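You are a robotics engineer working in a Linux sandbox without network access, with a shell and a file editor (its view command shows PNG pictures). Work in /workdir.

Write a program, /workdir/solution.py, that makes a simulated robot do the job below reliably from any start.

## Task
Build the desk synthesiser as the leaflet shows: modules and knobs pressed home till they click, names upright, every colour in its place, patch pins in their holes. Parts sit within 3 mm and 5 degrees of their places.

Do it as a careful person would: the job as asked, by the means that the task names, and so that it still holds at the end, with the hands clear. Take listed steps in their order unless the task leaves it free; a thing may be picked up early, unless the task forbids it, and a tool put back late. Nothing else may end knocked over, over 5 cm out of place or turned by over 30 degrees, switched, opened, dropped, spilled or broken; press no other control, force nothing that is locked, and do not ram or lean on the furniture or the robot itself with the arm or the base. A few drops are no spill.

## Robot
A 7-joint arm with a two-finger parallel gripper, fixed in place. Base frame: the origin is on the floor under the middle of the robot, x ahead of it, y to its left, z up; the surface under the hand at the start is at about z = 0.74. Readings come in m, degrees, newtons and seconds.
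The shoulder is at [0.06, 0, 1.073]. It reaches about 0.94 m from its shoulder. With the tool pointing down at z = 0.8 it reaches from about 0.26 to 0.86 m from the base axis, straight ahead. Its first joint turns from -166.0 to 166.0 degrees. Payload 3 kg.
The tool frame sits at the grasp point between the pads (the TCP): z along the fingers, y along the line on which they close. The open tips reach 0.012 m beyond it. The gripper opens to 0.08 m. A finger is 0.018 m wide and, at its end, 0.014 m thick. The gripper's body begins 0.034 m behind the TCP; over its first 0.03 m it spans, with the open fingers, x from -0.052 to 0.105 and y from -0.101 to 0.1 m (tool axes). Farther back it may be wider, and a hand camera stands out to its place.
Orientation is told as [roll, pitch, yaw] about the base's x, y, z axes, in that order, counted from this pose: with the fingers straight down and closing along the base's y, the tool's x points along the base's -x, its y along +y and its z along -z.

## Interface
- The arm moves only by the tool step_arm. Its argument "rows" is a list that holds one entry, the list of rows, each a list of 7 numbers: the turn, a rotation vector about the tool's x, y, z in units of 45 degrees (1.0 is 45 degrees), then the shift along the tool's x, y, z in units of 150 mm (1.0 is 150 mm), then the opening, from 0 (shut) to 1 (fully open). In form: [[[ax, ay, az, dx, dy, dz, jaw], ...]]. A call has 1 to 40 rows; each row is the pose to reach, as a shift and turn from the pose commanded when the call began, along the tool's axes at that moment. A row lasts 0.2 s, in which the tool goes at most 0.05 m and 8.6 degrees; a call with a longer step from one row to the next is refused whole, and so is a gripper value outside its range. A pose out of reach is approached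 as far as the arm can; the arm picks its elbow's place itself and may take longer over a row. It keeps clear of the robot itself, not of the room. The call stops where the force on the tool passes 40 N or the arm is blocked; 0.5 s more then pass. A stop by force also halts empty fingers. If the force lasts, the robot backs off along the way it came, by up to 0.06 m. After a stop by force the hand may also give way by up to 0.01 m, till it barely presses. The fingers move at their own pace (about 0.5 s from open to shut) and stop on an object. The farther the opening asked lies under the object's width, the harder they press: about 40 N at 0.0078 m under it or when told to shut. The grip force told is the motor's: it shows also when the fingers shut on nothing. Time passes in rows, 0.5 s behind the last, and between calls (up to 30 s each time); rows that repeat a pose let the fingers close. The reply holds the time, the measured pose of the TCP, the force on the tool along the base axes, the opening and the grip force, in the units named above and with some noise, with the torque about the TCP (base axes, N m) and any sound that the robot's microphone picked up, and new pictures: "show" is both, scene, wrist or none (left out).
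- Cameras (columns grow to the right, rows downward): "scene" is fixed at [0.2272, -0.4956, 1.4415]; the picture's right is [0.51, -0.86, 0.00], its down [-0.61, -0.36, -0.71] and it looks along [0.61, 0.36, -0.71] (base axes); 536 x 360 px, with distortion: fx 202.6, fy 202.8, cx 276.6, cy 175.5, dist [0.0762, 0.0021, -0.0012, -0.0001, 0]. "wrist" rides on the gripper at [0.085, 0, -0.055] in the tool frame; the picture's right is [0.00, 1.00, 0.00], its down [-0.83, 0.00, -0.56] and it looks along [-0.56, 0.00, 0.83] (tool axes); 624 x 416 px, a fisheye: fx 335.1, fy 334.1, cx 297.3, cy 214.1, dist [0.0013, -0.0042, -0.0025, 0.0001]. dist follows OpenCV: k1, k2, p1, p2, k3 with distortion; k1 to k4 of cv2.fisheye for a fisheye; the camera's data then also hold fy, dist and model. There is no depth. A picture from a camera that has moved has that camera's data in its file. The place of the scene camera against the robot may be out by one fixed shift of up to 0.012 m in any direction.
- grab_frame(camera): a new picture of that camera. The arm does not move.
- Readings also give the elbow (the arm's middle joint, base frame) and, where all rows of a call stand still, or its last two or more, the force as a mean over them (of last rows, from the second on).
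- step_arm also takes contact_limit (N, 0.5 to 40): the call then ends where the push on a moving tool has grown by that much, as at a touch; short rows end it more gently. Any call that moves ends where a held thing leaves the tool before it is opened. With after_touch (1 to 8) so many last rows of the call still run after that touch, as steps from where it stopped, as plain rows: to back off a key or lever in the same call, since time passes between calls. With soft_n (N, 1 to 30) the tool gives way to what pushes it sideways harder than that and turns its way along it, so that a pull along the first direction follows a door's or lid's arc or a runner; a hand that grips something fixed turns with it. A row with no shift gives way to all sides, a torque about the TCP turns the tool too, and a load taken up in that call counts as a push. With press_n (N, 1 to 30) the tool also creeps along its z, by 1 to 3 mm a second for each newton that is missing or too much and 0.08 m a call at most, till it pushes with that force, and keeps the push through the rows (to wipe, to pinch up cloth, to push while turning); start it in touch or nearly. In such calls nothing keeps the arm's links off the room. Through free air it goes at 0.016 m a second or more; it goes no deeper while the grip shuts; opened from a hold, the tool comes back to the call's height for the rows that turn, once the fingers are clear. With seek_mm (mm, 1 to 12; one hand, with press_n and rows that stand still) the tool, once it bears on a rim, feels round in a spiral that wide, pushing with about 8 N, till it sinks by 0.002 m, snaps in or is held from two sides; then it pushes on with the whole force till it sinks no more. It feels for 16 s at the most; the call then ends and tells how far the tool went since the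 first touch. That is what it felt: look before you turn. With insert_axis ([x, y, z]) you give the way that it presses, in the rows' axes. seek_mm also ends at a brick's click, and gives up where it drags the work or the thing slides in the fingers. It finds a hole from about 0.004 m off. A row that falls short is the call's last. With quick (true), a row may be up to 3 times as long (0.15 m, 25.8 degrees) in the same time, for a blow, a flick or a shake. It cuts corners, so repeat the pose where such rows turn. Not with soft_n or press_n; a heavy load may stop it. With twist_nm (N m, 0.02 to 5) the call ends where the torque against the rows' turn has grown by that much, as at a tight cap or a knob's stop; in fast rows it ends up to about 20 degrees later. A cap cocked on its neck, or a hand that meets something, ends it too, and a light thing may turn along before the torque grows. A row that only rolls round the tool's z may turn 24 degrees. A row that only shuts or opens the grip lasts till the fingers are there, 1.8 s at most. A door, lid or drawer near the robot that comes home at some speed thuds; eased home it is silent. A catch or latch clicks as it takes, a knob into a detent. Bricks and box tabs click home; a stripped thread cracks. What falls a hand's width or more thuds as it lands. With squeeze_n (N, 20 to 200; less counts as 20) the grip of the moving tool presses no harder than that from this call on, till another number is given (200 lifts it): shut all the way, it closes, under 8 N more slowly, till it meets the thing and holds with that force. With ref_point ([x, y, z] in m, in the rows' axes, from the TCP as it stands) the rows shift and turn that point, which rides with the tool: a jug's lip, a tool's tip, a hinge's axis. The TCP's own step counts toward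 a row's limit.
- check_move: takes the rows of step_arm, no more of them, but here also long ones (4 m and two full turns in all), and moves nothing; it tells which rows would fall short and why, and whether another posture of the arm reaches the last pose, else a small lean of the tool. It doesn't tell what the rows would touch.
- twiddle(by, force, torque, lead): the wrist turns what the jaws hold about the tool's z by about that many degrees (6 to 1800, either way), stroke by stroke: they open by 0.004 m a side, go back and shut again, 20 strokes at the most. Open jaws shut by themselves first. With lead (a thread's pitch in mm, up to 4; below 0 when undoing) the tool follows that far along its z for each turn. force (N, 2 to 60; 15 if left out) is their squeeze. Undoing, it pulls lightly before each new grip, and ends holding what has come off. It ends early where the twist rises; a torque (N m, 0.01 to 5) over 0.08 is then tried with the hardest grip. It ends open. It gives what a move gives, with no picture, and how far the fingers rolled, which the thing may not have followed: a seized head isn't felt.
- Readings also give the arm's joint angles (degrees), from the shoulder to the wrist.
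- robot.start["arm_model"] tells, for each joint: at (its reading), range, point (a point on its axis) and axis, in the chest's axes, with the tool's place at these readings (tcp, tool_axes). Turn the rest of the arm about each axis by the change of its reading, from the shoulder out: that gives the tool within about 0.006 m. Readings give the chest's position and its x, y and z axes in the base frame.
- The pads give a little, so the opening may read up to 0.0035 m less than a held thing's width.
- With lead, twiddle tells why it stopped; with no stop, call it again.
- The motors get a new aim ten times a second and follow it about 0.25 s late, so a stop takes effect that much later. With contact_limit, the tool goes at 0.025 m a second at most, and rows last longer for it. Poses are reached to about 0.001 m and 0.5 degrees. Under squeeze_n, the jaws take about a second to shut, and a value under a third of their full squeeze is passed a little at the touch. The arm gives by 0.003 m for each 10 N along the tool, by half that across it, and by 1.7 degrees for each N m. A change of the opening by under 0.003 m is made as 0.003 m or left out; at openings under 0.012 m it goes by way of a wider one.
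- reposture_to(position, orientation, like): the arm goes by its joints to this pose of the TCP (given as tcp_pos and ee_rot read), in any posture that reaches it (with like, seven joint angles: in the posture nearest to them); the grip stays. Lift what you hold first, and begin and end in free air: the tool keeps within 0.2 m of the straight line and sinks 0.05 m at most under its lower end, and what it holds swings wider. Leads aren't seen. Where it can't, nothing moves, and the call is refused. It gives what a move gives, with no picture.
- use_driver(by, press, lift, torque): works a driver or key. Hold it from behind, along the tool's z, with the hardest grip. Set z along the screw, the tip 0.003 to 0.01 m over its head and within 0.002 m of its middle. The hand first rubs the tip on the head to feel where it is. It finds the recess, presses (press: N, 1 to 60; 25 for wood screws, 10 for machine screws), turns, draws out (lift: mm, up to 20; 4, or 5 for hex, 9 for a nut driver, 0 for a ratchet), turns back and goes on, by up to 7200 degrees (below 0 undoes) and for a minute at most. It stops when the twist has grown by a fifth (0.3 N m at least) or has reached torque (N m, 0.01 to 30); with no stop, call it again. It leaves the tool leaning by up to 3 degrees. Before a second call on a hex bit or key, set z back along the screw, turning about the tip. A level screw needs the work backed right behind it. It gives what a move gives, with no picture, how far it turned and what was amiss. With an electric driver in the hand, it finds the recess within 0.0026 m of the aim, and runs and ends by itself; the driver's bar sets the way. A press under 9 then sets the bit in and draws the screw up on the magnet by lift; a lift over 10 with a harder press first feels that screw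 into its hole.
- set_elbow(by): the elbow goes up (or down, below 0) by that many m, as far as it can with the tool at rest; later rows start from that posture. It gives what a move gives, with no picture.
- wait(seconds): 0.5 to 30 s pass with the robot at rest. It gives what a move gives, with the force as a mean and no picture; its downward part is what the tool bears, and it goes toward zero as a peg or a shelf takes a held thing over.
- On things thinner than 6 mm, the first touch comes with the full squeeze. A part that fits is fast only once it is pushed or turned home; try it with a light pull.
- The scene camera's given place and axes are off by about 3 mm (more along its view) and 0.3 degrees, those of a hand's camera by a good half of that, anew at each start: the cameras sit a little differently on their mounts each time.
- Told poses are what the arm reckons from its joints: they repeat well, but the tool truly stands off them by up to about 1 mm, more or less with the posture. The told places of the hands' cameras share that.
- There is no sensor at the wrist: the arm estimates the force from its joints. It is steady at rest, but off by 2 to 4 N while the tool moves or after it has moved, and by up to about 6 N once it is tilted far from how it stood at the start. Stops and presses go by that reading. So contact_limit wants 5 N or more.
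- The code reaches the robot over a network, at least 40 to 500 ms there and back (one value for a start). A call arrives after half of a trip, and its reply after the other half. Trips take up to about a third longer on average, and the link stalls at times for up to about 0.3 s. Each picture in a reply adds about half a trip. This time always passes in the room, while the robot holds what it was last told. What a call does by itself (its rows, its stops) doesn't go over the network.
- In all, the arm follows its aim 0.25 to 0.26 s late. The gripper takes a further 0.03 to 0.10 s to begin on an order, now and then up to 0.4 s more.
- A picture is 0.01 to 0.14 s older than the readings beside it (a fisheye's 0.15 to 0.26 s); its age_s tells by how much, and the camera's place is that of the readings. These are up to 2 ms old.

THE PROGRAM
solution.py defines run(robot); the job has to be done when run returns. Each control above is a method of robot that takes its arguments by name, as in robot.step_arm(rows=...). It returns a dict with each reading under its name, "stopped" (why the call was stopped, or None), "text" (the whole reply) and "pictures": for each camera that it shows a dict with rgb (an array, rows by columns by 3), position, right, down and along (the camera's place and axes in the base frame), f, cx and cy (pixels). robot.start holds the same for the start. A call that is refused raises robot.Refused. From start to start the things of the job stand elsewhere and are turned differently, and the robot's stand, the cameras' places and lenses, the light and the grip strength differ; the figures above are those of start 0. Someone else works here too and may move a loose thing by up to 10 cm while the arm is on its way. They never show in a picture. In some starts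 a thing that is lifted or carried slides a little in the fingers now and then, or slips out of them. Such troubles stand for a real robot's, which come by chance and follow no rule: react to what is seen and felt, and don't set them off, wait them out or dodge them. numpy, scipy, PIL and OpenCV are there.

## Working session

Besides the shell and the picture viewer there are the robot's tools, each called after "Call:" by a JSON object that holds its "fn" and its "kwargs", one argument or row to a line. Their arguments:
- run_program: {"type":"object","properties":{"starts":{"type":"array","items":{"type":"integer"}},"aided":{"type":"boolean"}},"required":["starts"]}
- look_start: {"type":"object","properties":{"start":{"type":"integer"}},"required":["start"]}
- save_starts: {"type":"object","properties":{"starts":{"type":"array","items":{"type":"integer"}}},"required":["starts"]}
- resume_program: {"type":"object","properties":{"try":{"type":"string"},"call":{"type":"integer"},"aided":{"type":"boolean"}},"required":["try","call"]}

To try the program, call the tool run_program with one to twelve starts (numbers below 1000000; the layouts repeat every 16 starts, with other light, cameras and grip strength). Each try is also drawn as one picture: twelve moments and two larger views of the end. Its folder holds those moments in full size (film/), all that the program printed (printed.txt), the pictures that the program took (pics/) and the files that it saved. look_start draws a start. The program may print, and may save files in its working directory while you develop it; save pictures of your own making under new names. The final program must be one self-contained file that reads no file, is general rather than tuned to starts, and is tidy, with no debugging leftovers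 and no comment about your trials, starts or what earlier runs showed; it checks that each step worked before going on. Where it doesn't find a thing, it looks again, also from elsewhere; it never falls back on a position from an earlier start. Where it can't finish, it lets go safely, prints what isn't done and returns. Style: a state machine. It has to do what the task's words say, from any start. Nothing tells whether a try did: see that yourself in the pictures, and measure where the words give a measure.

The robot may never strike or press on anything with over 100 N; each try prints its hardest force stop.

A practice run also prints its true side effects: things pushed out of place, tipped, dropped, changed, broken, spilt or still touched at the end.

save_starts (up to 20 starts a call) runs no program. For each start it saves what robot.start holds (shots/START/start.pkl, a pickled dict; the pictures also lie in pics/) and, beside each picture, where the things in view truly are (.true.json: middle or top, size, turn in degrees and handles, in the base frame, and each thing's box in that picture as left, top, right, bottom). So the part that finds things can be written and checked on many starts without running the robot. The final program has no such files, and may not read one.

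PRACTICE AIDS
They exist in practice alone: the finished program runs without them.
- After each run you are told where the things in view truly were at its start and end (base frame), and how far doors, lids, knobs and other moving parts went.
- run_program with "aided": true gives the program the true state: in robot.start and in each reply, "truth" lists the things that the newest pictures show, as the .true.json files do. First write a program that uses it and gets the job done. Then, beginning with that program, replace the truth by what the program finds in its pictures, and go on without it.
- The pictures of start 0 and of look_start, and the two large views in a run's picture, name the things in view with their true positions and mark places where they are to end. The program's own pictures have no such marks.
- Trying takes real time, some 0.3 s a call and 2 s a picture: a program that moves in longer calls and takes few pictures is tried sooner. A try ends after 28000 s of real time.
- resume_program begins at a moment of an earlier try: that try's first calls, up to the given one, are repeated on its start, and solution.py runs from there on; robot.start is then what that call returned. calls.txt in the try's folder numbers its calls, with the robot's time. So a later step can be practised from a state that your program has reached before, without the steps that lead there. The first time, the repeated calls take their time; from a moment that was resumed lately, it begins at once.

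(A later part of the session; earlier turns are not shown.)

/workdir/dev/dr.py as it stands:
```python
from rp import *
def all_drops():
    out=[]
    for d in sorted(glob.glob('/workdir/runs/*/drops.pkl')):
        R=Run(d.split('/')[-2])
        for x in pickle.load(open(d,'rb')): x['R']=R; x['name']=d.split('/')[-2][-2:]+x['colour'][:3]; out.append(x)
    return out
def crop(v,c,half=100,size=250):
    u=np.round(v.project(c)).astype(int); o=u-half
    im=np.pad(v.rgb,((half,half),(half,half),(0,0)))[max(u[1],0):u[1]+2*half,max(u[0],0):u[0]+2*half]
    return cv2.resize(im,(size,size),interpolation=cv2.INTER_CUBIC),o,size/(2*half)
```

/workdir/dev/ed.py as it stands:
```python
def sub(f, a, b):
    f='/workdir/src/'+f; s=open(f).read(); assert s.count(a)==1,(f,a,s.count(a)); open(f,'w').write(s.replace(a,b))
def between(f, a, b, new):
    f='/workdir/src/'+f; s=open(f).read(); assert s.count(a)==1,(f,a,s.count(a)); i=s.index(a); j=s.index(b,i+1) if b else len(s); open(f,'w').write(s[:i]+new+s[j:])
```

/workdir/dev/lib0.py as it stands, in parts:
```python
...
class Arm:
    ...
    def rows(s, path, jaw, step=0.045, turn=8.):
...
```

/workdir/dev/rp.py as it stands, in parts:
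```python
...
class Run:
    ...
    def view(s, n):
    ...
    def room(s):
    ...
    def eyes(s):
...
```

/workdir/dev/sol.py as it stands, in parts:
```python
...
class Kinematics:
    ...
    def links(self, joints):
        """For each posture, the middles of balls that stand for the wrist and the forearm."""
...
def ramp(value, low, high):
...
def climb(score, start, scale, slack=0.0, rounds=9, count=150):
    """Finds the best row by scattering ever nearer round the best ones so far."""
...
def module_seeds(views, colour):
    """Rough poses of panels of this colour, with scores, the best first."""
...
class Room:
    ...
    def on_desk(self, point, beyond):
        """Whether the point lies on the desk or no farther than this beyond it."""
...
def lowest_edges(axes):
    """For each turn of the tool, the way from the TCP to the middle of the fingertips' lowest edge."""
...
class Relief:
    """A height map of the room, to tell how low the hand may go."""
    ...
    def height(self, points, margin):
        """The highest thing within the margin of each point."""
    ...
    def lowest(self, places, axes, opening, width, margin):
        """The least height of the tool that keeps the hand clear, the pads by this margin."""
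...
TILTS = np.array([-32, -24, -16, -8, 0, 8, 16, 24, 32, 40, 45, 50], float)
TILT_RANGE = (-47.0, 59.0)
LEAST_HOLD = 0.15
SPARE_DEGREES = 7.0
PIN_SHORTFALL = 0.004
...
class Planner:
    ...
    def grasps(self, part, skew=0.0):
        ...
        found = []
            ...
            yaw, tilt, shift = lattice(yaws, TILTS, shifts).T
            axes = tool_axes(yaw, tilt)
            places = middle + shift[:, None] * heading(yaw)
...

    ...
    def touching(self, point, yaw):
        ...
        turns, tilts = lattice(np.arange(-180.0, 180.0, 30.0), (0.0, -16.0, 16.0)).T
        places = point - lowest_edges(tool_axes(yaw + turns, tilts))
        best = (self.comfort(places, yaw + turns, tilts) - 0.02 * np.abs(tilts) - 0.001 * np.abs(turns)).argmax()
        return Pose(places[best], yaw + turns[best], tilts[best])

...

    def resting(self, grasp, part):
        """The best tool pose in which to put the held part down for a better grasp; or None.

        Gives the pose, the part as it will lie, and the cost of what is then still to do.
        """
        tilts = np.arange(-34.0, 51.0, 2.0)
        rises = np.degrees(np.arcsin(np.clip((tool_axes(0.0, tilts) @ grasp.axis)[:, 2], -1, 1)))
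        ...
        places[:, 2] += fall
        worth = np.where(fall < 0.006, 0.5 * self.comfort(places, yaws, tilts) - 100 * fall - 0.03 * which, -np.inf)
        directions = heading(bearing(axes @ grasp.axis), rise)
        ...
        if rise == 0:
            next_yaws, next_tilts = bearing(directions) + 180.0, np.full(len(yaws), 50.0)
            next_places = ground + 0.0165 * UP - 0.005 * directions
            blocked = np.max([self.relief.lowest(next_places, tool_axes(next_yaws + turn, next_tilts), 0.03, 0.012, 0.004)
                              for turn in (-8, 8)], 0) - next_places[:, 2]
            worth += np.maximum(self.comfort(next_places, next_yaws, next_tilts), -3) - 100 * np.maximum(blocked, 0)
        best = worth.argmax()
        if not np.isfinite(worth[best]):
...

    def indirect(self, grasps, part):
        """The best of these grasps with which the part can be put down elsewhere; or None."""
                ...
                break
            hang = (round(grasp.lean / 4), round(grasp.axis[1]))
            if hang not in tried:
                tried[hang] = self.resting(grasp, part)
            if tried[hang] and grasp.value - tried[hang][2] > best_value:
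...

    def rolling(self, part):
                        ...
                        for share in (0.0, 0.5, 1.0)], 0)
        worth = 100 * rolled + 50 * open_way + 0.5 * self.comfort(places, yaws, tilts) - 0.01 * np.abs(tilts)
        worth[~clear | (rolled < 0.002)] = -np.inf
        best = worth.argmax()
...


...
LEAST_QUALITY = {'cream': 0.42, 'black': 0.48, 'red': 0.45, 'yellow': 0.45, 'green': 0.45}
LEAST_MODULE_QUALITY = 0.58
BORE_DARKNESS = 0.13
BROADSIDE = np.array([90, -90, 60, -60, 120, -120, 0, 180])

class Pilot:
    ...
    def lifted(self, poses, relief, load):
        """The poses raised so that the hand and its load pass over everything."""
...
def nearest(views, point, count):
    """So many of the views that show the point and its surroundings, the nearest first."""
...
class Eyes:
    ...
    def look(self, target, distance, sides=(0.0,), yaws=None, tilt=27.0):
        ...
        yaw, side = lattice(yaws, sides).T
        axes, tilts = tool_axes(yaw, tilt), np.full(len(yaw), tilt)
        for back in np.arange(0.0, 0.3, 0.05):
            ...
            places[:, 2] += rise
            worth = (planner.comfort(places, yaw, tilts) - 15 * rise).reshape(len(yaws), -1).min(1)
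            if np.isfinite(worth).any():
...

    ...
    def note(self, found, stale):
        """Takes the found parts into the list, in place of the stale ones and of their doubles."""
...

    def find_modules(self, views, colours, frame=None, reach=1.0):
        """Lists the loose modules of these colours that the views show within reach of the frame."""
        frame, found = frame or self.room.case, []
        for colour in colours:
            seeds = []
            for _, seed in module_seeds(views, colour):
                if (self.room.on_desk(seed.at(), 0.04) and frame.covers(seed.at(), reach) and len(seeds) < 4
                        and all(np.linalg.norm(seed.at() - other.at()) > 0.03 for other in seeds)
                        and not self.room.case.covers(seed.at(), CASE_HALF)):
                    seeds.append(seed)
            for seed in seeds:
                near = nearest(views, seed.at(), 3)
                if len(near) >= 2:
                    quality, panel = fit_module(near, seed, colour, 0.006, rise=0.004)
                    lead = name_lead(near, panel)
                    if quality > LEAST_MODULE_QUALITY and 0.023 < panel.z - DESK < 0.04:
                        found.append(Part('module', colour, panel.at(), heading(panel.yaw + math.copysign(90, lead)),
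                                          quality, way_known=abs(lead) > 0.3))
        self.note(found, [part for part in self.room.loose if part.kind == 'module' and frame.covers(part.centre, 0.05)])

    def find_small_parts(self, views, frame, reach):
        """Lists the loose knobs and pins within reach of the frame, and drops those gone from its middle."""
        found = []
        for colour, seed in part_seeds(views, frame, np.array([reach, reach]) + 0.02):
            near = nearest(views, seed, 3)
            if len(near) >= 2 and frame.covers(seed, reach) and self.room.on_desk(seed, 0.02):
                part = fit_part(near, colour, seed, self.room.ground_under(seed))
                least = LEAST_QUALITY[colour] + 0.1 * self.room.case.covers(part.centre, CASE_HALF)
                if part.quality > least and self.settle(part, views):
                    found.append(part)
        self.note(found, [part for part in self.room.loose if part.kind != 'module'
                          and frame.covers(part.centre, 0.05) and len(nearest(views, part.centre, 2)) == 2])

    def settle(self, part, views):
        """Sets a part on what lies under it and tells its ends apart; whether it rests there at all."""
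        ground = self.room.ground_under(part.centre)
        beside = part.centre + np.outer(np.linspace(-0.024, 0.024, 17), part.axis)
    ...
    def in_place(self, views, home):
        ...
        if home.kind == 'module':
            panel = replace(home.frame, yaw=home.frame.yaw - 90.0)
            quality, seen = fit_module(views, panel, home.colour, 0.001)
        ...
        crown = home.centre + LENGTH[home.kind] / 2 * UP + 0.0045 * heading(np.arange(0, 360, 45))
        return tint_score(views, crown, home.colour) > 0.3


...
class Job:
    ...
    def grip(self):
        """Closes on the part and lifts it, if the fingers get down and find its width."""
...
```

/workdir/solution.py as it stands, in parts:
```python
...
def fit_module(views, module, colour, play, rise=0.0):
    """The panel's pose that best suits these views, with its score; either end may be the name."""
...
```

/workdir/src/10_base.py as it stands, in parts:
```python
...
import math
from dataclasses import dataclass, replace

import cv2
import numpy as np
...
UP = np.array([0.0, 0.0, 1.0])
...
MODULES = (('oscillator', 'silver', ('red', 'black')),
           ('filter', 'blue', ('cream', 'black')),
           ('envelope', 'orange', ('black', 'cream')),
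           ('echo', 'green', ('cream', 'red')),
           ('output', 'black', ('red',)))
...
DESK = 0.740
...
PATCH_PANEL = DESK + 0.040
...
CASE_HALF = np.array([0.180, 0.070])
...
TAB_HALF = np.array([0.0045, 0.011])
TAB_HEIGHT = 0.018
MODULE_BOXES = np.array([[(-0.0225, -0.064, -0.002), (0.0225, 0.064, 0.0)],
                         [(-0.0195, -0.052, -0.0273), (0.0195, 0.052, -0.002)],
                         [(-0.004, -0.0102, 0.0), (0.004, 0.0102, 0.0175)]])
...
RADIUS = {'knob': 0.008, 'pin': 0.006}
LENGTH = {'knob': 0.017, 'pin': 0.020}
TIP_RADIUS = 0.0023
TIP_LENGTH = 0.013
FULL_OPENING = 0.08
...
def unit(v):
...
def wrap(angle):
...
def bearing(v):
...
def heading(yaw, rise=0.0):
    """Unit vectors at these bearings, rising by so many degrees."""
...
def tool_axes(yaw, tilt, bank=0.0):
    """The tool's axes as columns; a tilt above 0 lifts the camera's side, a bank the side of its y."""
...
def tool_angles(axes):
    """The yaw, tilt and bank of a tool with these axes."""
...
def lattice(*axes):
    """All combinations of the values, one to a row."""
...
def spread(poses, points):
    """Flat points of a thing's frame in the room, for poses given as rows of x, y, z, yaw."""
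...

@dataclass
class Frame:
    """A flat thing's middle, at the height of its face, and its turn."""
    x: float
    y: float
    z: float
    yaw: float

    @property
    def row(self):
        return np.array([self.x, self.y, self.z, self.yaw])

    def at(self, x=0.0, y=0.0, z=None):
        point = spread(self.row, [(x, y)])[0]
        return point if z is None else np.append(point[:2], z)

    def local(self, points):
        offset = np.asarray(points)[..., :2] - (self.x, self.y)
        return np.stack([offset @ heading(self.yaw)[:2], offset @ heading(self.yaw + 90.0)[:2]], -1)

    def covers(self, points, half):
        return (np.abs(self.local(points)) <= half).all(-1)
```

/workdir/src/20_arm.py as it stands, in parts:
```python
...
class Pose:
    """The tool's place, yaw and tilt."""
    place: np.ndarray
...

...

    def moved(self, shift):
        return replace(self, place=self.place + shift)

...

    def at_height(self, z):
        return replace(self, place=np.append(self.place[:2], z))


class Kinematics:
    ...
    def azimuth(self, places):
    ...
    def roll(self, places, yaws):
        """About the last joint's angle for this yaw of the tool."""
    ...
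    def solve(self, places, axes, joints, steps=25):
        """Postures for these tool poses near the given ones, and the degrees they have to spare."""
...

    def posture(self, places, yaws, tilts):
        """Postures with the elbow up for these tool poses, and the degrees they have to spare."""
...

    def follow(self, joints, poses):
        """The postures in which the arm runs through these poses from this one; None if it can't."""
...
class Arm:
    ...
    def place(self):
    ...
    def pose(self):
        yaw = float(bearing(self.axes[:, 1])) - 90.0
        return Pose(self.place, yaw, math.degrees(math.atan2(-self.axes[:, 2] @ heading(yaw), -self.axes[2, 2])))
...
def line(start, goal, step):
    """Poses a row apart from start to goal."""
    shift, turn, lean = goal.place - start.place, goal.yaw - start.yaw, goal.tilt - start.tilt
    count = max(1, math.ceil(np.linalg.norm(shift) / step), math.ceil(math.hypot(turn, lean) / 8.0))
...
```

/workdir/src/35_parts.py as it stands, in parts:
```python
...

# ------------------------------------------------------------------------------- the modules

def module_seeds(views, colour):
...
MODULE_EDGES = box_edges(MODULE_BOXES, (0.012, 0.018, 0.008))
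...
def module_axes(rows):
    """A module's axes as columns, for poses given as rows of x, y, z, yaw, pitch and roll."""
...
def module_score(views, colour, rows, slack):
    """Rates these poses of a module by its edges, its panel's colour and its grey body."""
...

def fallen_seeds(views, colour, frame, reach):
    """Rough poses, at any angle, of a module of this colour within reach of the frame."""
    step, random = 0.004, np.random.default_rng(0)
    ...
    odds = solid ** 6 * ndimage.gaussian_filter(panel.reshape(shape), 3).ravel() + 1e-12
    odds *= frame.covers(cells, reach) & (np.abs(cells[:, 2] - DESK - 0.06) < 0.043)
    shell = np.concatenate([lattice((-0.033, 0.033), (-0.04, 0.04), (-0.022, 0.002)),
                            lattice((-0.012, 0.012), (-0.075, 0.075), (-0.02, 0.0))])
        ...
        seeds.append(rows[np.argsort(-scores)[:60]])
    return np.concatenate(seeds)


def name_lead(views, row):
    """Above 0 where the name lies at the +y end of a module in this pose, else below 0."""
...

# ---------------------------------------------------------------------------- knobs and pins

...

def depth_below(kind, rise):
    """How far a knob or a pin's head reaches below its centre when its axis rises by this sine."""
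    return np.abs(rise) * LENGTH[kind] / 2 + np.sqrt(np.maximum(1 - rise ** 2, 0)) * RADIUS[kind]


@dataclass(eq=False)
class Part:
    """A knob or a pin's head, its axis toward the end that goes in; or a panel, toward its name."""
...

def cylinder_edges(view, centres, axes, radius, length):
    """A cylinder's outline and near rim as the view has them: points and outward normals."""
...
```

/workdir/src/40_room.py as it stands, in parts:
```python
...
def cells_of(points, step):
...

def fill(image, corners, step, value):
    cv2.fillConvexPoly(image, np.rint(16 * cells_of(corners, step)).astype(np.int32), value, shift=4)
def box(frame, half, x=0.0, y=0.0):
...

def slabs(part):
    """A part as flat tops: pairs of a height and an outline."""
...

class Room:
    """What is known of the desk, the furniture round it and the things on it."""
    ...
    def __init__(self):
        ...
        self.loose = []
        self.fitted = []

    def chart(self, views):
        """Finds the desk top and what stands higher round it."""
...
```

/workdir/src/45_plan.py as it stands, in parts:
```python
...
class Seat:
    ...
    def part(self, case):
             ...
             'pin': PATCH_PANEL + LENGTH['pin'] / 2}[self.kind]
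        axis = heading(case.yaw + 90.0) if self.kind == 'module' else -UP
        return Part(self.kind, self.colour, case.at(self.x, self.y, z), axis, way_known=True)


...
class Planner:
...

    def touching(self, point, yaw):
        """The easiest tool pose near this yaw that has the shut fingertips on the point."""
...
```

```bash
cd /workdir/dev; cp -r ../src ../src_018; python3 - <<'E'
from ed import *
# ---- arm
between('20_arm.py','''    """The tool's place, yaw and tilt."""''','    def moved','''    """The tool's place, yaw, tilt and bank."""
    place: np.ndarray
    yaw: float
    tilt: float
    bank: float = 0.0

    @property
    def axes(self):
        return tool_axes(self.yaw, self.tilt, self.bank)

''')
between('20_arm.py','    def posture(self','    def follow','''    def posture(self, places, axes):
        """Postures with the elbow up for these tool poses, and the degrees they have to spare."""
        seeds = np.tile([0.0, 25.0, 0.0, 110.0, 0.0, 45.0, 0.0], (len(places), 1))
        seeds[:, 0], seeds[:, 6] = self.azimuth(places), self.roll(places, tool_angles(axes)[0])
        return self.solve(places, axes, np.clip(np.radians(seeds), *self.limits))

    def posture_for(self, pose):
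        return self.posture(pose.place[None], pose.axes[None])[0][0]

''')
between('20_arm.py','        yaw = float(bearing(self.axes[:, 1]))','\n    @property\n    def joints','''        return Pose(self.place, *tool_angles(self.axes))
''')
between('20_arm.py','''    shift, turn, lean = goal.place''',None,'''    shift, angles = goal.place - start.place, np.array([start.yaw, start.tilt, start.bank])
    turn = (goal.yaw, goal.tilt, goal.bank) - angles
    count = max(1, math.ceil(np.linalg.norm(shift) / step), math.ceil(np.linalg.norm(turn) / 7.5))
    return [Pose(start.place + share * shift, *(angles + share * turn)) for share in np.arange(1, count + 1) / count]
''')
sub('20_arm.py','''    def at_height(self, z):''','''    def lifted(self, height):
        """The pose moved up in the plane of the pads."""
        return self.moved(height * heading(self.yaw + 90.0, self.bank + 90.0))

    def at_height(self, z):''')
sub('20_arm.py','''    def lifted(self, height):
        """The pose moved up in the plane of the pads."""
        return self.moved(height * heading(self.yaw + 90.0, self.bank + 90.0))

''','')
# ---- parts
between('35_parts.py','@dataclass(eq=False)\nclass Part','def cylinder_edges','')
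sub('35_parts.py','''def depth_below(kind, rise):
    """How far a knob or a pin's head reaches below its centre when its axis rises by this sine."""
    return np.abs(rise) * LENGTH[kind] / 2 + np.sqrt(np.maximum(1 - rise ** 2, 0)) * RADIUS[kind]


''','')
sub('35_parts.py','''# ------------------------------------------------------------------------------- the modules
''','''# --------------------------------------------------------------------------------- the parts

def depth_below(kind, rise):
    """How far a knob or a pin's head reaches below its centre when its axis rises by this sine."""
    return np.abs(rise) * LENGTH[kind] / 2 + np.sqrt(np.maximum(1 - rise ** 2, 0)) * RADIUS[kind]


@dataclass(eq=False)
class Part:
    """A knob or a pin's head, with its axis toward the end that goes in."""
    kind: str
    colour: str
    centre: np.ndarray
    axis: np.ndarray
    quality: float = 0.0
    way_known: bool = False
    failures: int = 0

    @property
    def frame(self):
        """The frame at the centre that has its x along the part."""
        return Frame(*self.centre, float(bearing(self.axis)))

    @property
    def standing(self):
        return abs(self.axis[2]) > 0.9

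    @property
    def foot(self):
        return self.centre[2] - depth_below(self.kind, self.axis[2])

    @property
    def crown(self):
        """The middle of the end that is pressed."""
        return self.centre - LENGTH[self.kind] / 2 * self.axis

    def overlaps(self, other):
        return other.kind != 'module' and np.linalg.norm(self.centre - other.centre) < 0.0095

    def sits_like(self, other):
        return ((self.kind, self.colour) == (other.kind, other.colour) and self.axis @ other.axis > 0.99
                and np.linalg.norm(self.centre - other.centre) < 0.003)

    def bulk(self):
        """Points on the part's outside, enough to keep it clear of other things."""
        tip = TIP_LENGTH if self.kind == 'pin' else 0.0
        ends = self.centre + np.outer((-LENGTH[self.kind] / 2, LENGTH[self.kind] / 2 + tip), self.axis)
        return np.concatenate([ends + step for step in RADIUS[self.kind] * np.vstack([np.eye(3), -np.eye(3)])])

    def slabs(self):
        """The part as flat tops: pairs of a height and points that span the top."""
        pieces = [(0.0, RADIUS[self.kind], LENGTH[self.kind])]
        if self.kind == 'pin':
            pieces.append(((LENGTH['pin'] + TIP_LENGTH) / 2, TIP_RADIUS, TIP_LENGTH))
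        middle, rise, run = self.centre[2], self.axis[2], np.linalg.norm(self.axis[:2])
        if self.standing:
            return [(middle + rise * along + length / 2, self.centre + radius * heading(np.arange(0, 360, 22.5)))
                    for along, radius, length in pieces]
        return [(middle + rise * along + abs(rise) * length / 2 + radius,
                 self.frame.box((length / 2, radius), run * along)) for along, radius, length in pieces]


@dataclass(eq=False)
class Module(Part):
    """The middle of a module's panel, with the axis out of its back and the way to its name."""
    name: np.ndarray = None

    @property
    def axes(self):
        return np.column_stack([np.cross(self.axis, self.name), self.name, -self.axis])

    @property
    def row(self):
        return np.append(self.centre, Rotation.from_matrix(self.axes).as_euler('ZXY', degrees=True))

    @property
    def frame(self):
        return Frame(*self.centre, float(bearing(self.name)))

    @property
    def slant(self):
        return math.degrees(math.acos(np.clip(-self.axis[2], -1, 1)))

    @property
    def standing(self):
        return self.slant < 20.0

    @property
    def foot(self):
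        return self.bulk()[:, 2].min()

    @property
    def crown(self):
        return self.centre - TAB_HEIGHT * self.axis

    def overlaps(self, other):
        return other.kind == 'module' and np.linalg.norm(self.centre - other.centre) < 0.027

    def sits_like(self, other):
        return super().sits_like(other) and self.name @ other.name > 0.99

    def bulk(self):
        return self.centre + MODULE_EDGES[0] @ self.axes.T

    def slabs(self):
        boxes = [self.centre + lattice(*corners.T) @ self.axes.T for corners in MODULE_BOXES]
        return [(corners[:, 2].max(), corners) for corners in boxes]

    def levelled(self):
        """The module set level about the middle of its tab."""
        return replace(self, centre=self.centre - TAB_HEIGHT / 2 * (self.axis + UP), axis=-UP,
                       name=heading(self.frame.yaw))


# ---------------------------------------------------------------------------- seeing modules
''')
sub('35_parts.py','# ---------------------------------------------------------------------------- knobs and pins','# --------------------------------------------------------------------- seeing knobs and pins')
sub('35_parts.py','def fallen_seeds(views, colour, frame, reach):','''def fit_module(views, colour, seeds, play):
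    """The module of this colour that best explains the views within play of one of these poses."""
    def score(rows, slack):
        slant = np.hypot(rows[:, 4], 0.5 * wrap(rows[:, 5]))
        return module_score(views, colour, rows, slack) - 0.015 * ramp(slant, 0.0, 3.0)

    row, quality = climb(score, seeds, play * np.array([1, 1, 0.8, 800, 500, 1000]), slack=play / 2, rounds=12)
    lead, axes = name_lead(views, row), module_axes(row)
    module = Module('module', colour, row[:3], -axes[:, 2], quality, abs(lead) > 0.3,
                    name=math.copysign(1, lead) * axes[:, 1])
    return module.levelled() if abs(row[4]) < 1.5 and module.slant < 4.0 else module


def fallen_seeds(views, colour, frame, reach, case):''')
sub('35_parts.py','''    odds *= frame.covers(cells, reach) & (np.abs(cells[:, 2] - DESK - 0.06) < 0.043)
''','''    odds *= (frame.covers(cells, reach) & (cells[:, 2] < DESK + 0.105)
             & (cells[:, 2] > np.where(case.covers(cells, CASE_HALF + 0.005), PATCH_PANEL, DESK + 0.015)))
''')
sub('35_parts.py','''"""Rough poses, at any angle, of a module of this colour within reach of the frame."""''','''"""Rough poses, at any angle, of a module of this colour within reach of the frame; the best first."""''')
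sub('35_parts.py','''    return np.concatenate(seeds)
''','''    seeds = np.concatenate(seeds)
    return seeds[np.argsort(-module_score(views, colour, seeds, 0.003))]
''')
sub('10_base.py','''    def covers(self, points, half):''','''    def box(self, half, x=0.0, y=0.0):
        return spread(self.row, np.array([(-1, -1), (1, -1), (1, 1), (-1, 1)]) * half + (x, y))

    def covers(self, points, half):''')
# ---- room
between('40_room.py','def fill(image','class Room','''def fill(image, points, step, value):
    hull = cv2.convexHull(np.rint(16 * cells_of(points, step)).astype(np.int32))
    cv2.fillConvexPoly(image, hull, value, shift=4)


''')
import re
f='/workdir/src/40_room.py'; s=open(f).read()
s=re.sub(r'\bbox\((self\.\w+|part\.frame), ', r'\1.box(', s); s=s.replace('slabs(part)','part.slabs()')
s=s.replace("        self.fitted = []\n","        self.fitted = []\n        self.berths = []\n"); open(f,'w').write(s)
# ---- plan
sub('45_plan.py','''        axis = heading(case.yaw + 90.0) if self.kind == 'module' else -UP
        return Part(self.kind, self.colour, case.at(self.x, self.y, z), axis, way_known=True)
''','''        place = (self.kind, self.colour, case.at(self.x, self.y, z), -UP)
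        return Module(*place, name=heading(case.yaw + 90.0)) if self.kind == 'module' else Part(*place)
''')
between('45_plan.py','@dataclass\nclass Grasp','    def touching','''@dataclass
class Grip:
    """A way to close on a part: the tool's yaws, bank and tilts, the width, and where the pads end."""
    yaws: np.ndarray
    width: float
    base: np.ndarray
    endwise: bool = False
    bank: float = 0.0
    tilts: np.ndarray = None
    turn: float = 0.0


@dataclass
class Grasp:
    """A tool pose on a part, and the part's centre and axis in the tool's frame once it is held."""
    pose: Pose
    opening: float
    grip: Grip
    centre: np.ndarray
    axis: np.ndarray
    value: float
    offset: np.ndarray = None

    @property
    def width(self):
        return self.grip.width

    @property
    def lean(self):
        """The tilt of the tool at which the part's axis points straight down."""
        return -math.degrees(math.atan2(self.axis[0], self.axis[2]))
''' + '''

XXX
''')
E
git -C /workdir status 2>/dev/null | head -1; grep -n "box(" ../src/*.py | head -20
```

```text
../src/10_base.py:143:    def box(self, half, x=0.0, y=0.0):
../src/30_view.py:130:    def box(self, x, y, half, colour):
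../src/30_view.py:268:    drawing.box(0, 0, (0.168, 0.080), (55, 55, 60))
../src/30_view.py:269:    drawing.box(BAYS[2], 0, (0.115, 0.056), (110, 110, 110))
../src/30_view.py:272:            drawing.box(x, 0, MODULE_HALF, PAINT[MODULES[bay][1]])
../src/30_view.py:274:            drawing.box(x, 0, (0.020, 0.052), (24, 40, 24))
../src/30_view.py:275:    drawing.box(0.116, 0, (0.052, 0.055), PAINT['cream'])
../src/30_view.py:291:    drawing.box(0, 0, TRAY_HALF - 0.003, PAINT['pine'])
../src/30_view.py:292:    drawing.box(0, BLOCK_Y, BLOCK_HALF, PAINT['oak'])
../src/35_parts.py:72:                 self.frame.box((length / 2, radius), run * along)) for along, radius, length in pieces]
../src/35_parts.py:133:    shape.box(0, 0, MODULE_HALF, (1.0,))
../src/40_room.py:127:        fill(round_part, part.frame.box(half), self.COARSE, 1)
../src/40_room.py:137:            tops += [(MODULE_PANEL, self.case.box((0.116, CASE_HALF[1]), -0.052)),
../src/40_room.py:138:                     (PATCH_PANEL, self.case.box(CASE_HALF))]
../src/40_room.py:139:            tops += [(DESK + 0.044, self.case.box((0.006, CASE_HALF[1] + 0.001), x)) for x in (-0.174, 0.174)]
../src/40_room.py:142:            tops += [(BOARD, self.tray.box(TRAY_HALF)), (BLOCK, self.tray.box(BLOCK_HALF, 0, BLOCK_Y))]
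../src/40_room.py:144:                tops += [(RIM, self.tray.box((RIM_WIDTH / 2, TRAY_HALF[1]), side * middle[0])),
../src/40_room.py:145:                         (RIM, self.tray.box((TRAY_HALF[0], RIM_WIDTH / 2), 0, side * middle[1]))]
```

```bash
cd /workdir/dev; python3 - <<'E'
from ed import *
sub('10_base.py','from dataclasses import dataclass, replace\n','from dataclasses import dataclass, replace\nfrom functools import cached_property\n')
between('45_plan.py','@dataclass\nclass Grip:','    def touching','''@dataclass
class Grasp:
    """A tool pose on a part; once it is held, offset tells how far off that pose the fingers closed."""
    pose: Pose
    opening: float
    width: float
    part: Part
    value: float
    offset: np.ndarray = None

    @cached_property
    def centre(self):
        """The part's centre in the tool's frame."""
        return (self.part.centre - self.pose.place) @ self.pose.axes

    @cached_property
    def axis(self):
        """The part's axis in the tool's frame."""
        return self.part.axis @ self.pose.axes

    @property
    def lean(self):
        """The tilt of the tool at which the part's axis points straight down."""
        return -math.degrees(math.atan2(self.axis[0], self.axis[2]))

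    @property
    def approach(self):
        """The side from which the fingers come."""
        up = heading(self.pose.yaw + 90.0, self.pose.bank + 90.0)
        return unit(up - self.part.axis) if self.part.kind == 'module' else up


def hold(part, places, axes, endwise):
    """How well the pads would cover the part, from 0 to 1, for each tool pose."""
    if part.kind == 'module':
        stations = -np.linspace(0.002, TAB_HEIGHT, 14)
    else:
        stations = np.arange(0.0005 - LENGTH[part.kind] / 2, LENGTH[part.kind] / 2, 0.001)
    x, _, z = np.moveaxis((part.centre + np.outer(stations, part.axis) - places[:, None]) @ axes, -1, 0)
    depth = np.minimum(0.009 - np.abs(x), np.minimum(0.012 - z, z + 0.008))
    if endwise and part.kind != 'module':
        return 0.6 * ramp(depth.min(1), 0.0005, 0.005)
    return np.minimum(1.0, np.clip(depth, 0, 0.004).sum(1) / 0.048) * (0.6 if endwise else 1.0)


def tab_grips(module, tilts):
    """The ways to close on a module's tab, across it or end to end."""
    ways = []
    for turn, endwise in ((0, False), (180, False), (90, True), (270, True)):
        closing = module.axes @ heading(turn)
        yaw, square, bank = tool_angles(np.column_stack([np.cross(closing, module.axis), closing, module.axis]))
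        least, most = (-88, 88) if endwise else (-32, 50)
        leans = np.append(tilts - square, 0.0)
        leans = leans[(leans >= least) & (leans <= most) & (np.abs(square + leans) < 55)]
        if abs(bank) < 40:
            ways.append((lattice(yaw, square + leans, bank), 2 * TAB_HALF[int(endwise)],
                         module.centre - 0.003 * module.axis, endwise))
    return ways


def grips(part, skew, tilts):
    """The ways to close on a part: the tool's angles, the width, where the tips end, whether end to end."""
    if part.kind == 'module':
        return tab_grips(part, tilts)
    base = np.append(part.centre[:2], part.foot + (0.004 if part.standing else 0.0007))
    if part.standing:
        return [(lattice(np.arange(0, 360, 15), tilts, 0.0), 2 * RADIUS[part.kind], base, False)]
    tip = TIP_LENGTH if part.kind == 'pin' else 0.0
    angles = lattice(part.frame.yaw + skew + np.array([0.0, 180.0]), tilts, 0.0)
    return [(angles, 2 * RADIUS[part.kind], base, False),
            (angles + (90, 0, 0), LENGTH[part.kind] + tip, base + tip / 2 * part.axis * (1, 1, 0), True)]


class Planner:
    """Chooses how to take a part and where to bring it, for one state of the room."""

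    def __init__(self, kinematics, room, without=None):
        self.kinematics, self.room = kinematics, room
        self.relief = Relief(room, without)

    def comfort(self, places, axes):
        """From 0 to 1 with the arm's ease in these poses, less for doubts; -inf where it can't."""
        joints, spare = self.kinematics.posture(places, axes)
        headroom = self.relief.headroom(self.kinematics.links(joints))
        doubt = self.relief.doubt(places, axes)
        ease = ramp(spare, 0, 20) - np.sqrt(ramp(doubt, 0, 0.3)) - ramp(headroom, 0.03, 0.005)
        return np.where((spare > SPARE_DEGREES) & (headroom > 0.005), ease, -np.inf)

    def grasps(self, part, skew=0.0, tilts=TILTS, step=0.0016):
        """The workable grasps of a part; closing jaws square it by the skew."""
        found, module = [], part.kind == 'module'
        upright, normal = module or part.standing, -part.axis if module else UP
        for angles, width, base, endwise in grips(part, skew, tilts):
            squared = replace(part, axis=Rotation.from_euler('z', 0 if endwise else skew, degrees=True).apply(part.axis))
            shifts = np.arange(-0.016, 0.0161, step)
            angles = np.repeat(angles, len(shifts), 0)
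            axes = tool_axes(*angles.T)
            x, _, z = (normal @ axes).T
            places = (base + np.resize(shifts, len(axes))[:, None] * np.cross(axes[:, :, 1], normal)
                      + np.outer(0.009 * np.abs(x) - 0.012 * z, normal))
            ideal = hold(squared, places, axes, endwise).reshape(-1, len(shifts))
            keep = (ideal > np.maximum(LEAST_HOLD, 0.85 * upright * ideal.max(1, keepdims=True))).ravel()
            comfort = np.full(len(keep), -np.inf)
            if keep.any():
                comfort[keep] = self.comfort(places[keep], axes[keep])
            angles, axes, places, comfort = (a[np.isfinite(comfort)] for a in (angles, axes, places, comfort))
            up = heading(angles[:, 0] + 90.0, angles[:, 2] + 90.0)
            lean = np.degrees(np.arccos(np.clip(-axes[:, :, 2] @ normal, -1, 1)))
            for play, bonus in ((0.007 if module and endwise else 0.010, 0.15), (0.005, 0.0)) if len(axes) else ():
                opening = width + play + (0.0 if endwise else 0.00035 * abs(skew))
                lows = [self.relief.lowest(places, axes, opening, width, margin) for margin in (0.001, 0.003)]
                tight, roomy = (places + np.maximum(low - places[:, 2], 0)[:, None] * up / up[:, 2:] for low in lows)
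                firm, safe = (hold(squared, raised, axes, endwise) for raised in (tight, roomy))
                off_centre = np.linalg.norm(np.cross(part.centre - tight, axes[:, :, 2]), axis=1)
                value = (np.sqrt(firm) + np.sqrt(safe) + bonus + 0.5 * comfort - np.abs(angles[:, 1:]) @ (0.003, 0.01)
                         - upright * (10 * off_centre + 0.01 * lean) - 0.02 * abs(skew))
                found += [Grasp(Pose(tight[i], *angles[i]), opening, width, squared, value[i])
                          for i in np.flatnonzero(firm > LEAST_HOLD)]
        return found

    def fitting(self, grasp, home, slack=0.0):
        """The best tool pose that has the held part at its home, and its worth, -inf for none."""
        tilt = np.clip(grasp.lean, *TILT_RANGE)
        if abs(grasp.axis[1]) > 0.2 or abs(grasp.lean - tilt) > slack:
            return None, -np.inf
        yaws = self.room.case.yaw + np.arange(0.0, 360.0, 15.0)
        if home.kind == 'module':
            name = tool_axes(0.0, grasp.lean) @ (grasp.part.name @ grasp.pose.axes)
            yaws = np.array([home.frame.yaw - bearing(name)])
        axes = tool_axes(yaws, tilt)
        places = home.centre - axes @ grasp.centre
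        tight, roomy = (places[:, 2] - self.relief.lowest(places, axes, grasp.width + play, grasp.width, margin)
                        for play, margin in ((0.005, 0.002), (0.008, 0.004)))
        allowed = PIN_SHORTFALL if home.kind == 'pin' else 0.0
        places[:, 2] -= np.clip(tight, -allowed, 0.0)
        worth = 0.5 * self.comfort(places, axes) + 0.5 * ramp(roomy, -0.006, 0.002)
        worth = np.where(tight >= -allowed, worth - 0.0002 * np.abs(wrap(yaws - grasp.pose.yaw)), -np.inf)
        best = worth.argmax()
        return Pose(places[best], yaws[best], tilt), worth[best]

    def direct(self, grasps, home):
        """The best grasp with which the part can go straight home, and the tool's pose there."""
        best, best_value, worths = (None, None), -np.inf, {}
        for grasp in grasps:
            hang = (round(grasp.pose.yaw) if home.kind == 'module' else 0, round(grasp.lean),
                    *np.round(grasp.centre / 0.001))
            if grasp.value + worths.get(hang, 1.0) > best_value:
                pose, worths[hang] = self.fitting(grasp, home)
                if grasp.value + worths[hang] > best_value:
                    best, best_value = (grasp, pose), grasp.value + worths[hang]
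        return best

''')
between('45_plan.py','        places = point - lowest_edges(tool_axes(yaw + turns','        return Pose(places[best], yaw + turns','''        axes = tool_axes(yaw + turns, tilts)
        places = point - lowest_edges(axes)
        best = (self.comfort(places, axes) - 0.02 * np.abs(tilts) - 0.001 * np.abs(turns)).argmax()
''')
sub('45_plan.py','''    def resting(self, grasp, part):
        """The best tool pose in which to put the held part down for a better grasp; or None.

        Gives the pose, the part as it will lie, and the cost of what is then still to do.
        """
''','''    def berthing(self, grasp):
        """Like resting, for a module: level, in a free place where a module has lain before."""
        options = []
        for berth in self.room.berths:
            if self.relief.height(berth.bulk(), 0.004).max() < berth.foot + 0.002:
                for way in (1, -1):
                    lying = replace(berth, colour=grasp.part.colour, name=way * berth.name)
                    pose, worth = self.fitting(grasp, lying, slack=30.0)
                    if np.isfinite(worth):
                        far = np.linalg.norm(pose.place - grasp.pose.place)
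                        options.append((pose, lying, 1.0 - worth + far + abs(grasp.lean - pose.tilt) / 30))
        return min(options, key=lambda option: option[2], default=None)

    def resting(self, grasp):
        """The best tool pose in which to put the held part down for a better grasp; or None.

        Gives the pose, the part as it will lie, and the cost of what is then still to do.
        """
        part = grasp.part
        if part.kind == 'module':
            return self.berthing(grasp)
''')
sub('45_plan.py','0.5 * self.comfort(places, yaws, tilts) - 100 * fall','0.5 * self.comfort(places, axes) - 100 * fall')
sub('45_plan.py','''            next_yaws, next_tilts = bearing(directions) + 180.0, np.full(len(yaws), 50.0)
            next_places = ground + 0.0165 * UP - 0.005 * directions
            blocked = np.max([self.relief.lowest(next_places, tool_axes(next_yaws + turn, next_tilts), 0.03, 0.012, 0.004)
                              for turn in (-8, 8)], 0) - next_places[:, 2]
            worth += np.maximum(self.comfort(next_places, next_yaws, next_tilts), -3) - 100 * np.maximum(blocked, 0)
''','''            next_places = ground + 0.0165 * UP - 0.005 * directions
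            next_axes, *turned = (tool_axes(bearing(directions) + turn, 50.0) for turn in (180, 172, 188))
            blocked = np.max([self.relief.lowest(next_places, axes, 0.03, 0.012, 0.004) for axes in turned], 0)
            worth += np.maximum(self.comfort(next_places, next_axes), -3) - 100 * np.maximum(blocked - next_places[:, 2], 0)
''')
sub('45_plan.py','def indirect(self, grasps, part):','def indirect(self, grasps):')
sub('45_plan.py','''            hang = (round(grasp.lean / 4), round(grasp.axis[1]))
''','''            hang = (round(grasp.lean / 4), round(grasp.axis[1]), grasp.width)
''')
sub('45_plan.py','tried[hang] = self.resting(grasp, part)','tried[hang] = self.resting(grasp)')
sub('45_plan.py','0.5 * self.comfort(places, yaws, tilts) - 0.01 * np.abs(tilts)\n        worth[~clear','0.5 * self.comfort(places, axes) - 0.01 * np.abs(tilts)\n        worth[~clear')
open('/workdir/src/45_plan.py','a').write('''
    def toppling(self, module):
        """A pose of the open fingertips before an overturned module, and the shift that tips it back."""
        along, top = module.frame.yaw, module.bulk()[:, 2].max()
        way = heading(along + 90.0) * math.copysign(1, heading(along + 90.0) @ module.axis)
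        yaws, tilts, depths = lattice((along - 90.0, along + 90.0), TILTS[np.abs(TILTS) < 35], (0.012, 0.008)).T
        axes = tool_axes(yaws, tilts)
        places = np.append(module.centre[:2], top) - 0.035 * way - np.outer(depths, UP) - lowest_edges(axes)
        shift = (0.058 if module.slant > 100 else 0.062) * way
        clear = np.all([self.relief.lowest(places + share * shift, axes, FULL_OPENING, FULL_OPENING, 0.002) < places[:, 2]
                        for share in (0.0, 0.25, 0.5, 0.75, 1.0)], 0)
        worth = np.where(clear, 0.5 * self.comfort(places, axes) + 50 * depths - 0.01 * np.abs(tilts), -np.inf)
        best = worth.argmax()
        return (Pose(places[best], yaws[best], tilts[best]), shift) if np.isfinite(worth[best]) else None
''')
sub('45_plan.py',"(0.058 if module.slant > 100 else 0.062) * way","0.06 * way")
# ---- eyes
sub('48_hand.py','planner.comfort(places, yaw, tilts)','planner.comfort(places, axes)')
sub('48_hand.py','axes, tilts = tool_axes(yaw, tilt), np.full(len(yaw), tilt)','axes = tool_axes(yaw, tilt)')
between('48_hand.py','    def find_modules','    def find_small_parts','''    def find_modules(self, views, colours, frame=None, reach=1.0):
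        """Lists the modules of these colours that lie about level within reach of the frame."""
        frame, found = frame or self.room.case, []
        for colour in colours:
            seeds = []
            for _, seed in module_seeds(views, colour):
                if (self.room.on_desk(seed.at(), 0.04) and frame.covers(seed.at(), reach) and len(seeds) < 4
                        and all(np.linalg.norm(seed.at() - other.at()) > 0.03 for other in seeds)
                        and not self.room.case.covers(seed.at(), CASE_HALF)):
                    seeds.append(seed)
            for seed in seeds:
                near = nearest(views, seed.at(), 3)
                if len(near) >= 2:
                    found.append(fit_module(near, colour, np.append(seed.row, (0, 0)), 0.006))
        found = [module for module in found if module.quality > LEAST_MODULE_QUALITY and self.may_rest(module)]
        self.note(found, [part for part in self.room.loose if part.kind == 'module' and frame.covers(part.centre, 0.05)])

    def find_fallen(self, views, colour, frame, reach):
        """Lists the module of this colour within reach of the frame, however and wherever it lies."""
        seeds, found = fallen_seeds(views, colour, frame, reach, self.room.case), []
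        for _ in range(5):
            normals = module_axes(seeds)[:, :, 2]
            alike = (np.linalg.norm(seeds[:, :3] - seeds[0, :3], axis=1) < 0.015) & (normals @ normals[0] > 0.85)
            found.append(fit_module(views, colour, seeds[alike][:10], 0.005))
            seeds = seeds if alike.all() else seeds[~alike]
        best = max(found, key=lambda module: module.quality - (not self.may_rest(module)))
        best = max(best, fit_module(views, colour, best.row, 0.002), key=lambda module: module.quality)
        if best.quality > LEAST_FALLEN_QUALITY and self.may_rest(best):
            self.note([best], [])

    def may_rest(self, module):
        """Whether a module could lie there: over the desk, neither in it nor in the case's walls."""
        sunk = self.room.case.covers(module.centre, CASE_HALF) and module.centre[2] < PATCH_PANEL - 0.002
        return self.room.on_desk(module.centre, 0.04) and -0.005 < module.foot - DESK < 0.065 and not sunk

''')
sub('48_hand.py','LEAST_MODULE_QUALITY = 0.58\n','LEAST_MODULE_QUALITY = 0.58\nLEAST_FALLEN_QUALITY = 0.5\n')
between('48_hand.py',"            panel = replace(home.frame","        return tint_score",'''            seen = fit_module(views, home.colour, home.row, 0.001)
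            return seen.quality > LEAST_FALLEN_QUALITY and np.linalg.norm(seen.centre - home.centre) < 0.003
        crown = home.crown + 0.0045 * heading(np.arange(0, 360, 45))
''')
E
sh build.sh; cat > t_m9.py <<'E'
from dr import *
from multiprocessing import Pool
import sol
names=sorted(glob.glob('/workdir/runs/019_*'))
def f(d):
    R=Run(d.split('/')[-1]); V=[R.view(n) for n in R.pics[:14]]; e=R.eyes(); T={}
    for n in R.pics[:14]:
        for t in R.calls[n][2]['truth']:
            if t['name'].endswith(' module'): T[t['name']]=t
    T={c:T.get(n+' module') for n,c,_ in MODULES}; out=[]; fm=sol.fit_module
    def spy(views,colour,seeds,play):
        m=fm(views,colour,seeds,play); t=T[colour]; d=np.linalg.norm(m.centre-t['centre']-0.005*UP)*1000 if t else -1
        if m.quality>.5 and e.may_rest(m) or d<20: out.append(f"{colour[:3]}{'' if d<20 else '!!'} q{m.quality:.2f} d{d:.0f} s{m.slant:.0f}"+('' if d>20 or abs(wrap(m.frame.yaw-t['yaw']-90))<4 else f" YAW{m.way_known}"))
        return m
    sol.fit_module=spy; t0=time.process_time(); e.find_modules(V,list(T)); sol.fit_module=fm
    return d[-2:]+f' t{time.process_time()-t0:.0f} '+'; '.join(out)
with Pool(2) as p: print('\n'.join(p.map(f,names)))
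E
OMP_NUM_THREADS=1 python3 t_m9.py
```

```text
48 t13 sil q0.63 d1 s0; sil!! q0.53 d163 s17; blu q0.72 d3 s0; ora q0.67 d2 s0; gre q0.67 d3 s0; bla q0.63 d2 s0; bla!! q0.58 d405 s12
49 t12 sil q0.63 d4 s0; sil!! q0.53 d287 s0; blu q0.70 d4 s0; blu q0.61 d9 s0; ora q0.60 d5 s10; gre q0.65 d2 s0; bla q0.59 d4 s0
50 t13 sil q0.65 d2 s0; sil!! q0.53 d293 s0; blu q0.67 d2 s0; ora q0.68 d2 s0; gre q0.70 d1 s0; bla q0.63 d2 s2
51 t13 sil q0.70 d1 s0; sil!! q0.51 d341 s9; blu q0.70 d2 s0; ora q0.69 d3 s0; gre q0.71 d2 s0; gre q0.54 d15 s7 YAWFalse; bla q0.62 d2 s0; bla!! q0.56 d444 s9
52 t12 sil q0.66 d2 s0; blu q0.67 d2 s0; ora q0.70 d2 s0; gre q0.73 d1 s0; gre q0.51 d12 s5 YAWFalse; bla q0.62 d2 s0
53 t13 sil q0.73 d2 s0; blu q0.75 d2 s0; ora q0.70 d2 s0; gre q0.74 d2 s0; gre!! q0.50 d38 s0; bla q0.66 d3 s0
55 t13 sil q0.71 d3 s0; sil!! q0.55 d287 s0; blu q0.75 d3 s0; ora q0.70 d2 s9; gre q0.70 d4 s4; bla q0.64 d4 s9
56 t12 sil q0.64 d2 s0; blu q0.71 d3 s0; ora q0.70 d2 s0; gre q0.71 d4 s0; bla q0.62 d3 s0
57 t12 sil q0.71 d6 s0; blu q0.78 d3 s0; ora q0.71 d7 s3; gre q0.73 d5 s0; bla q0.66 d7 s0
```

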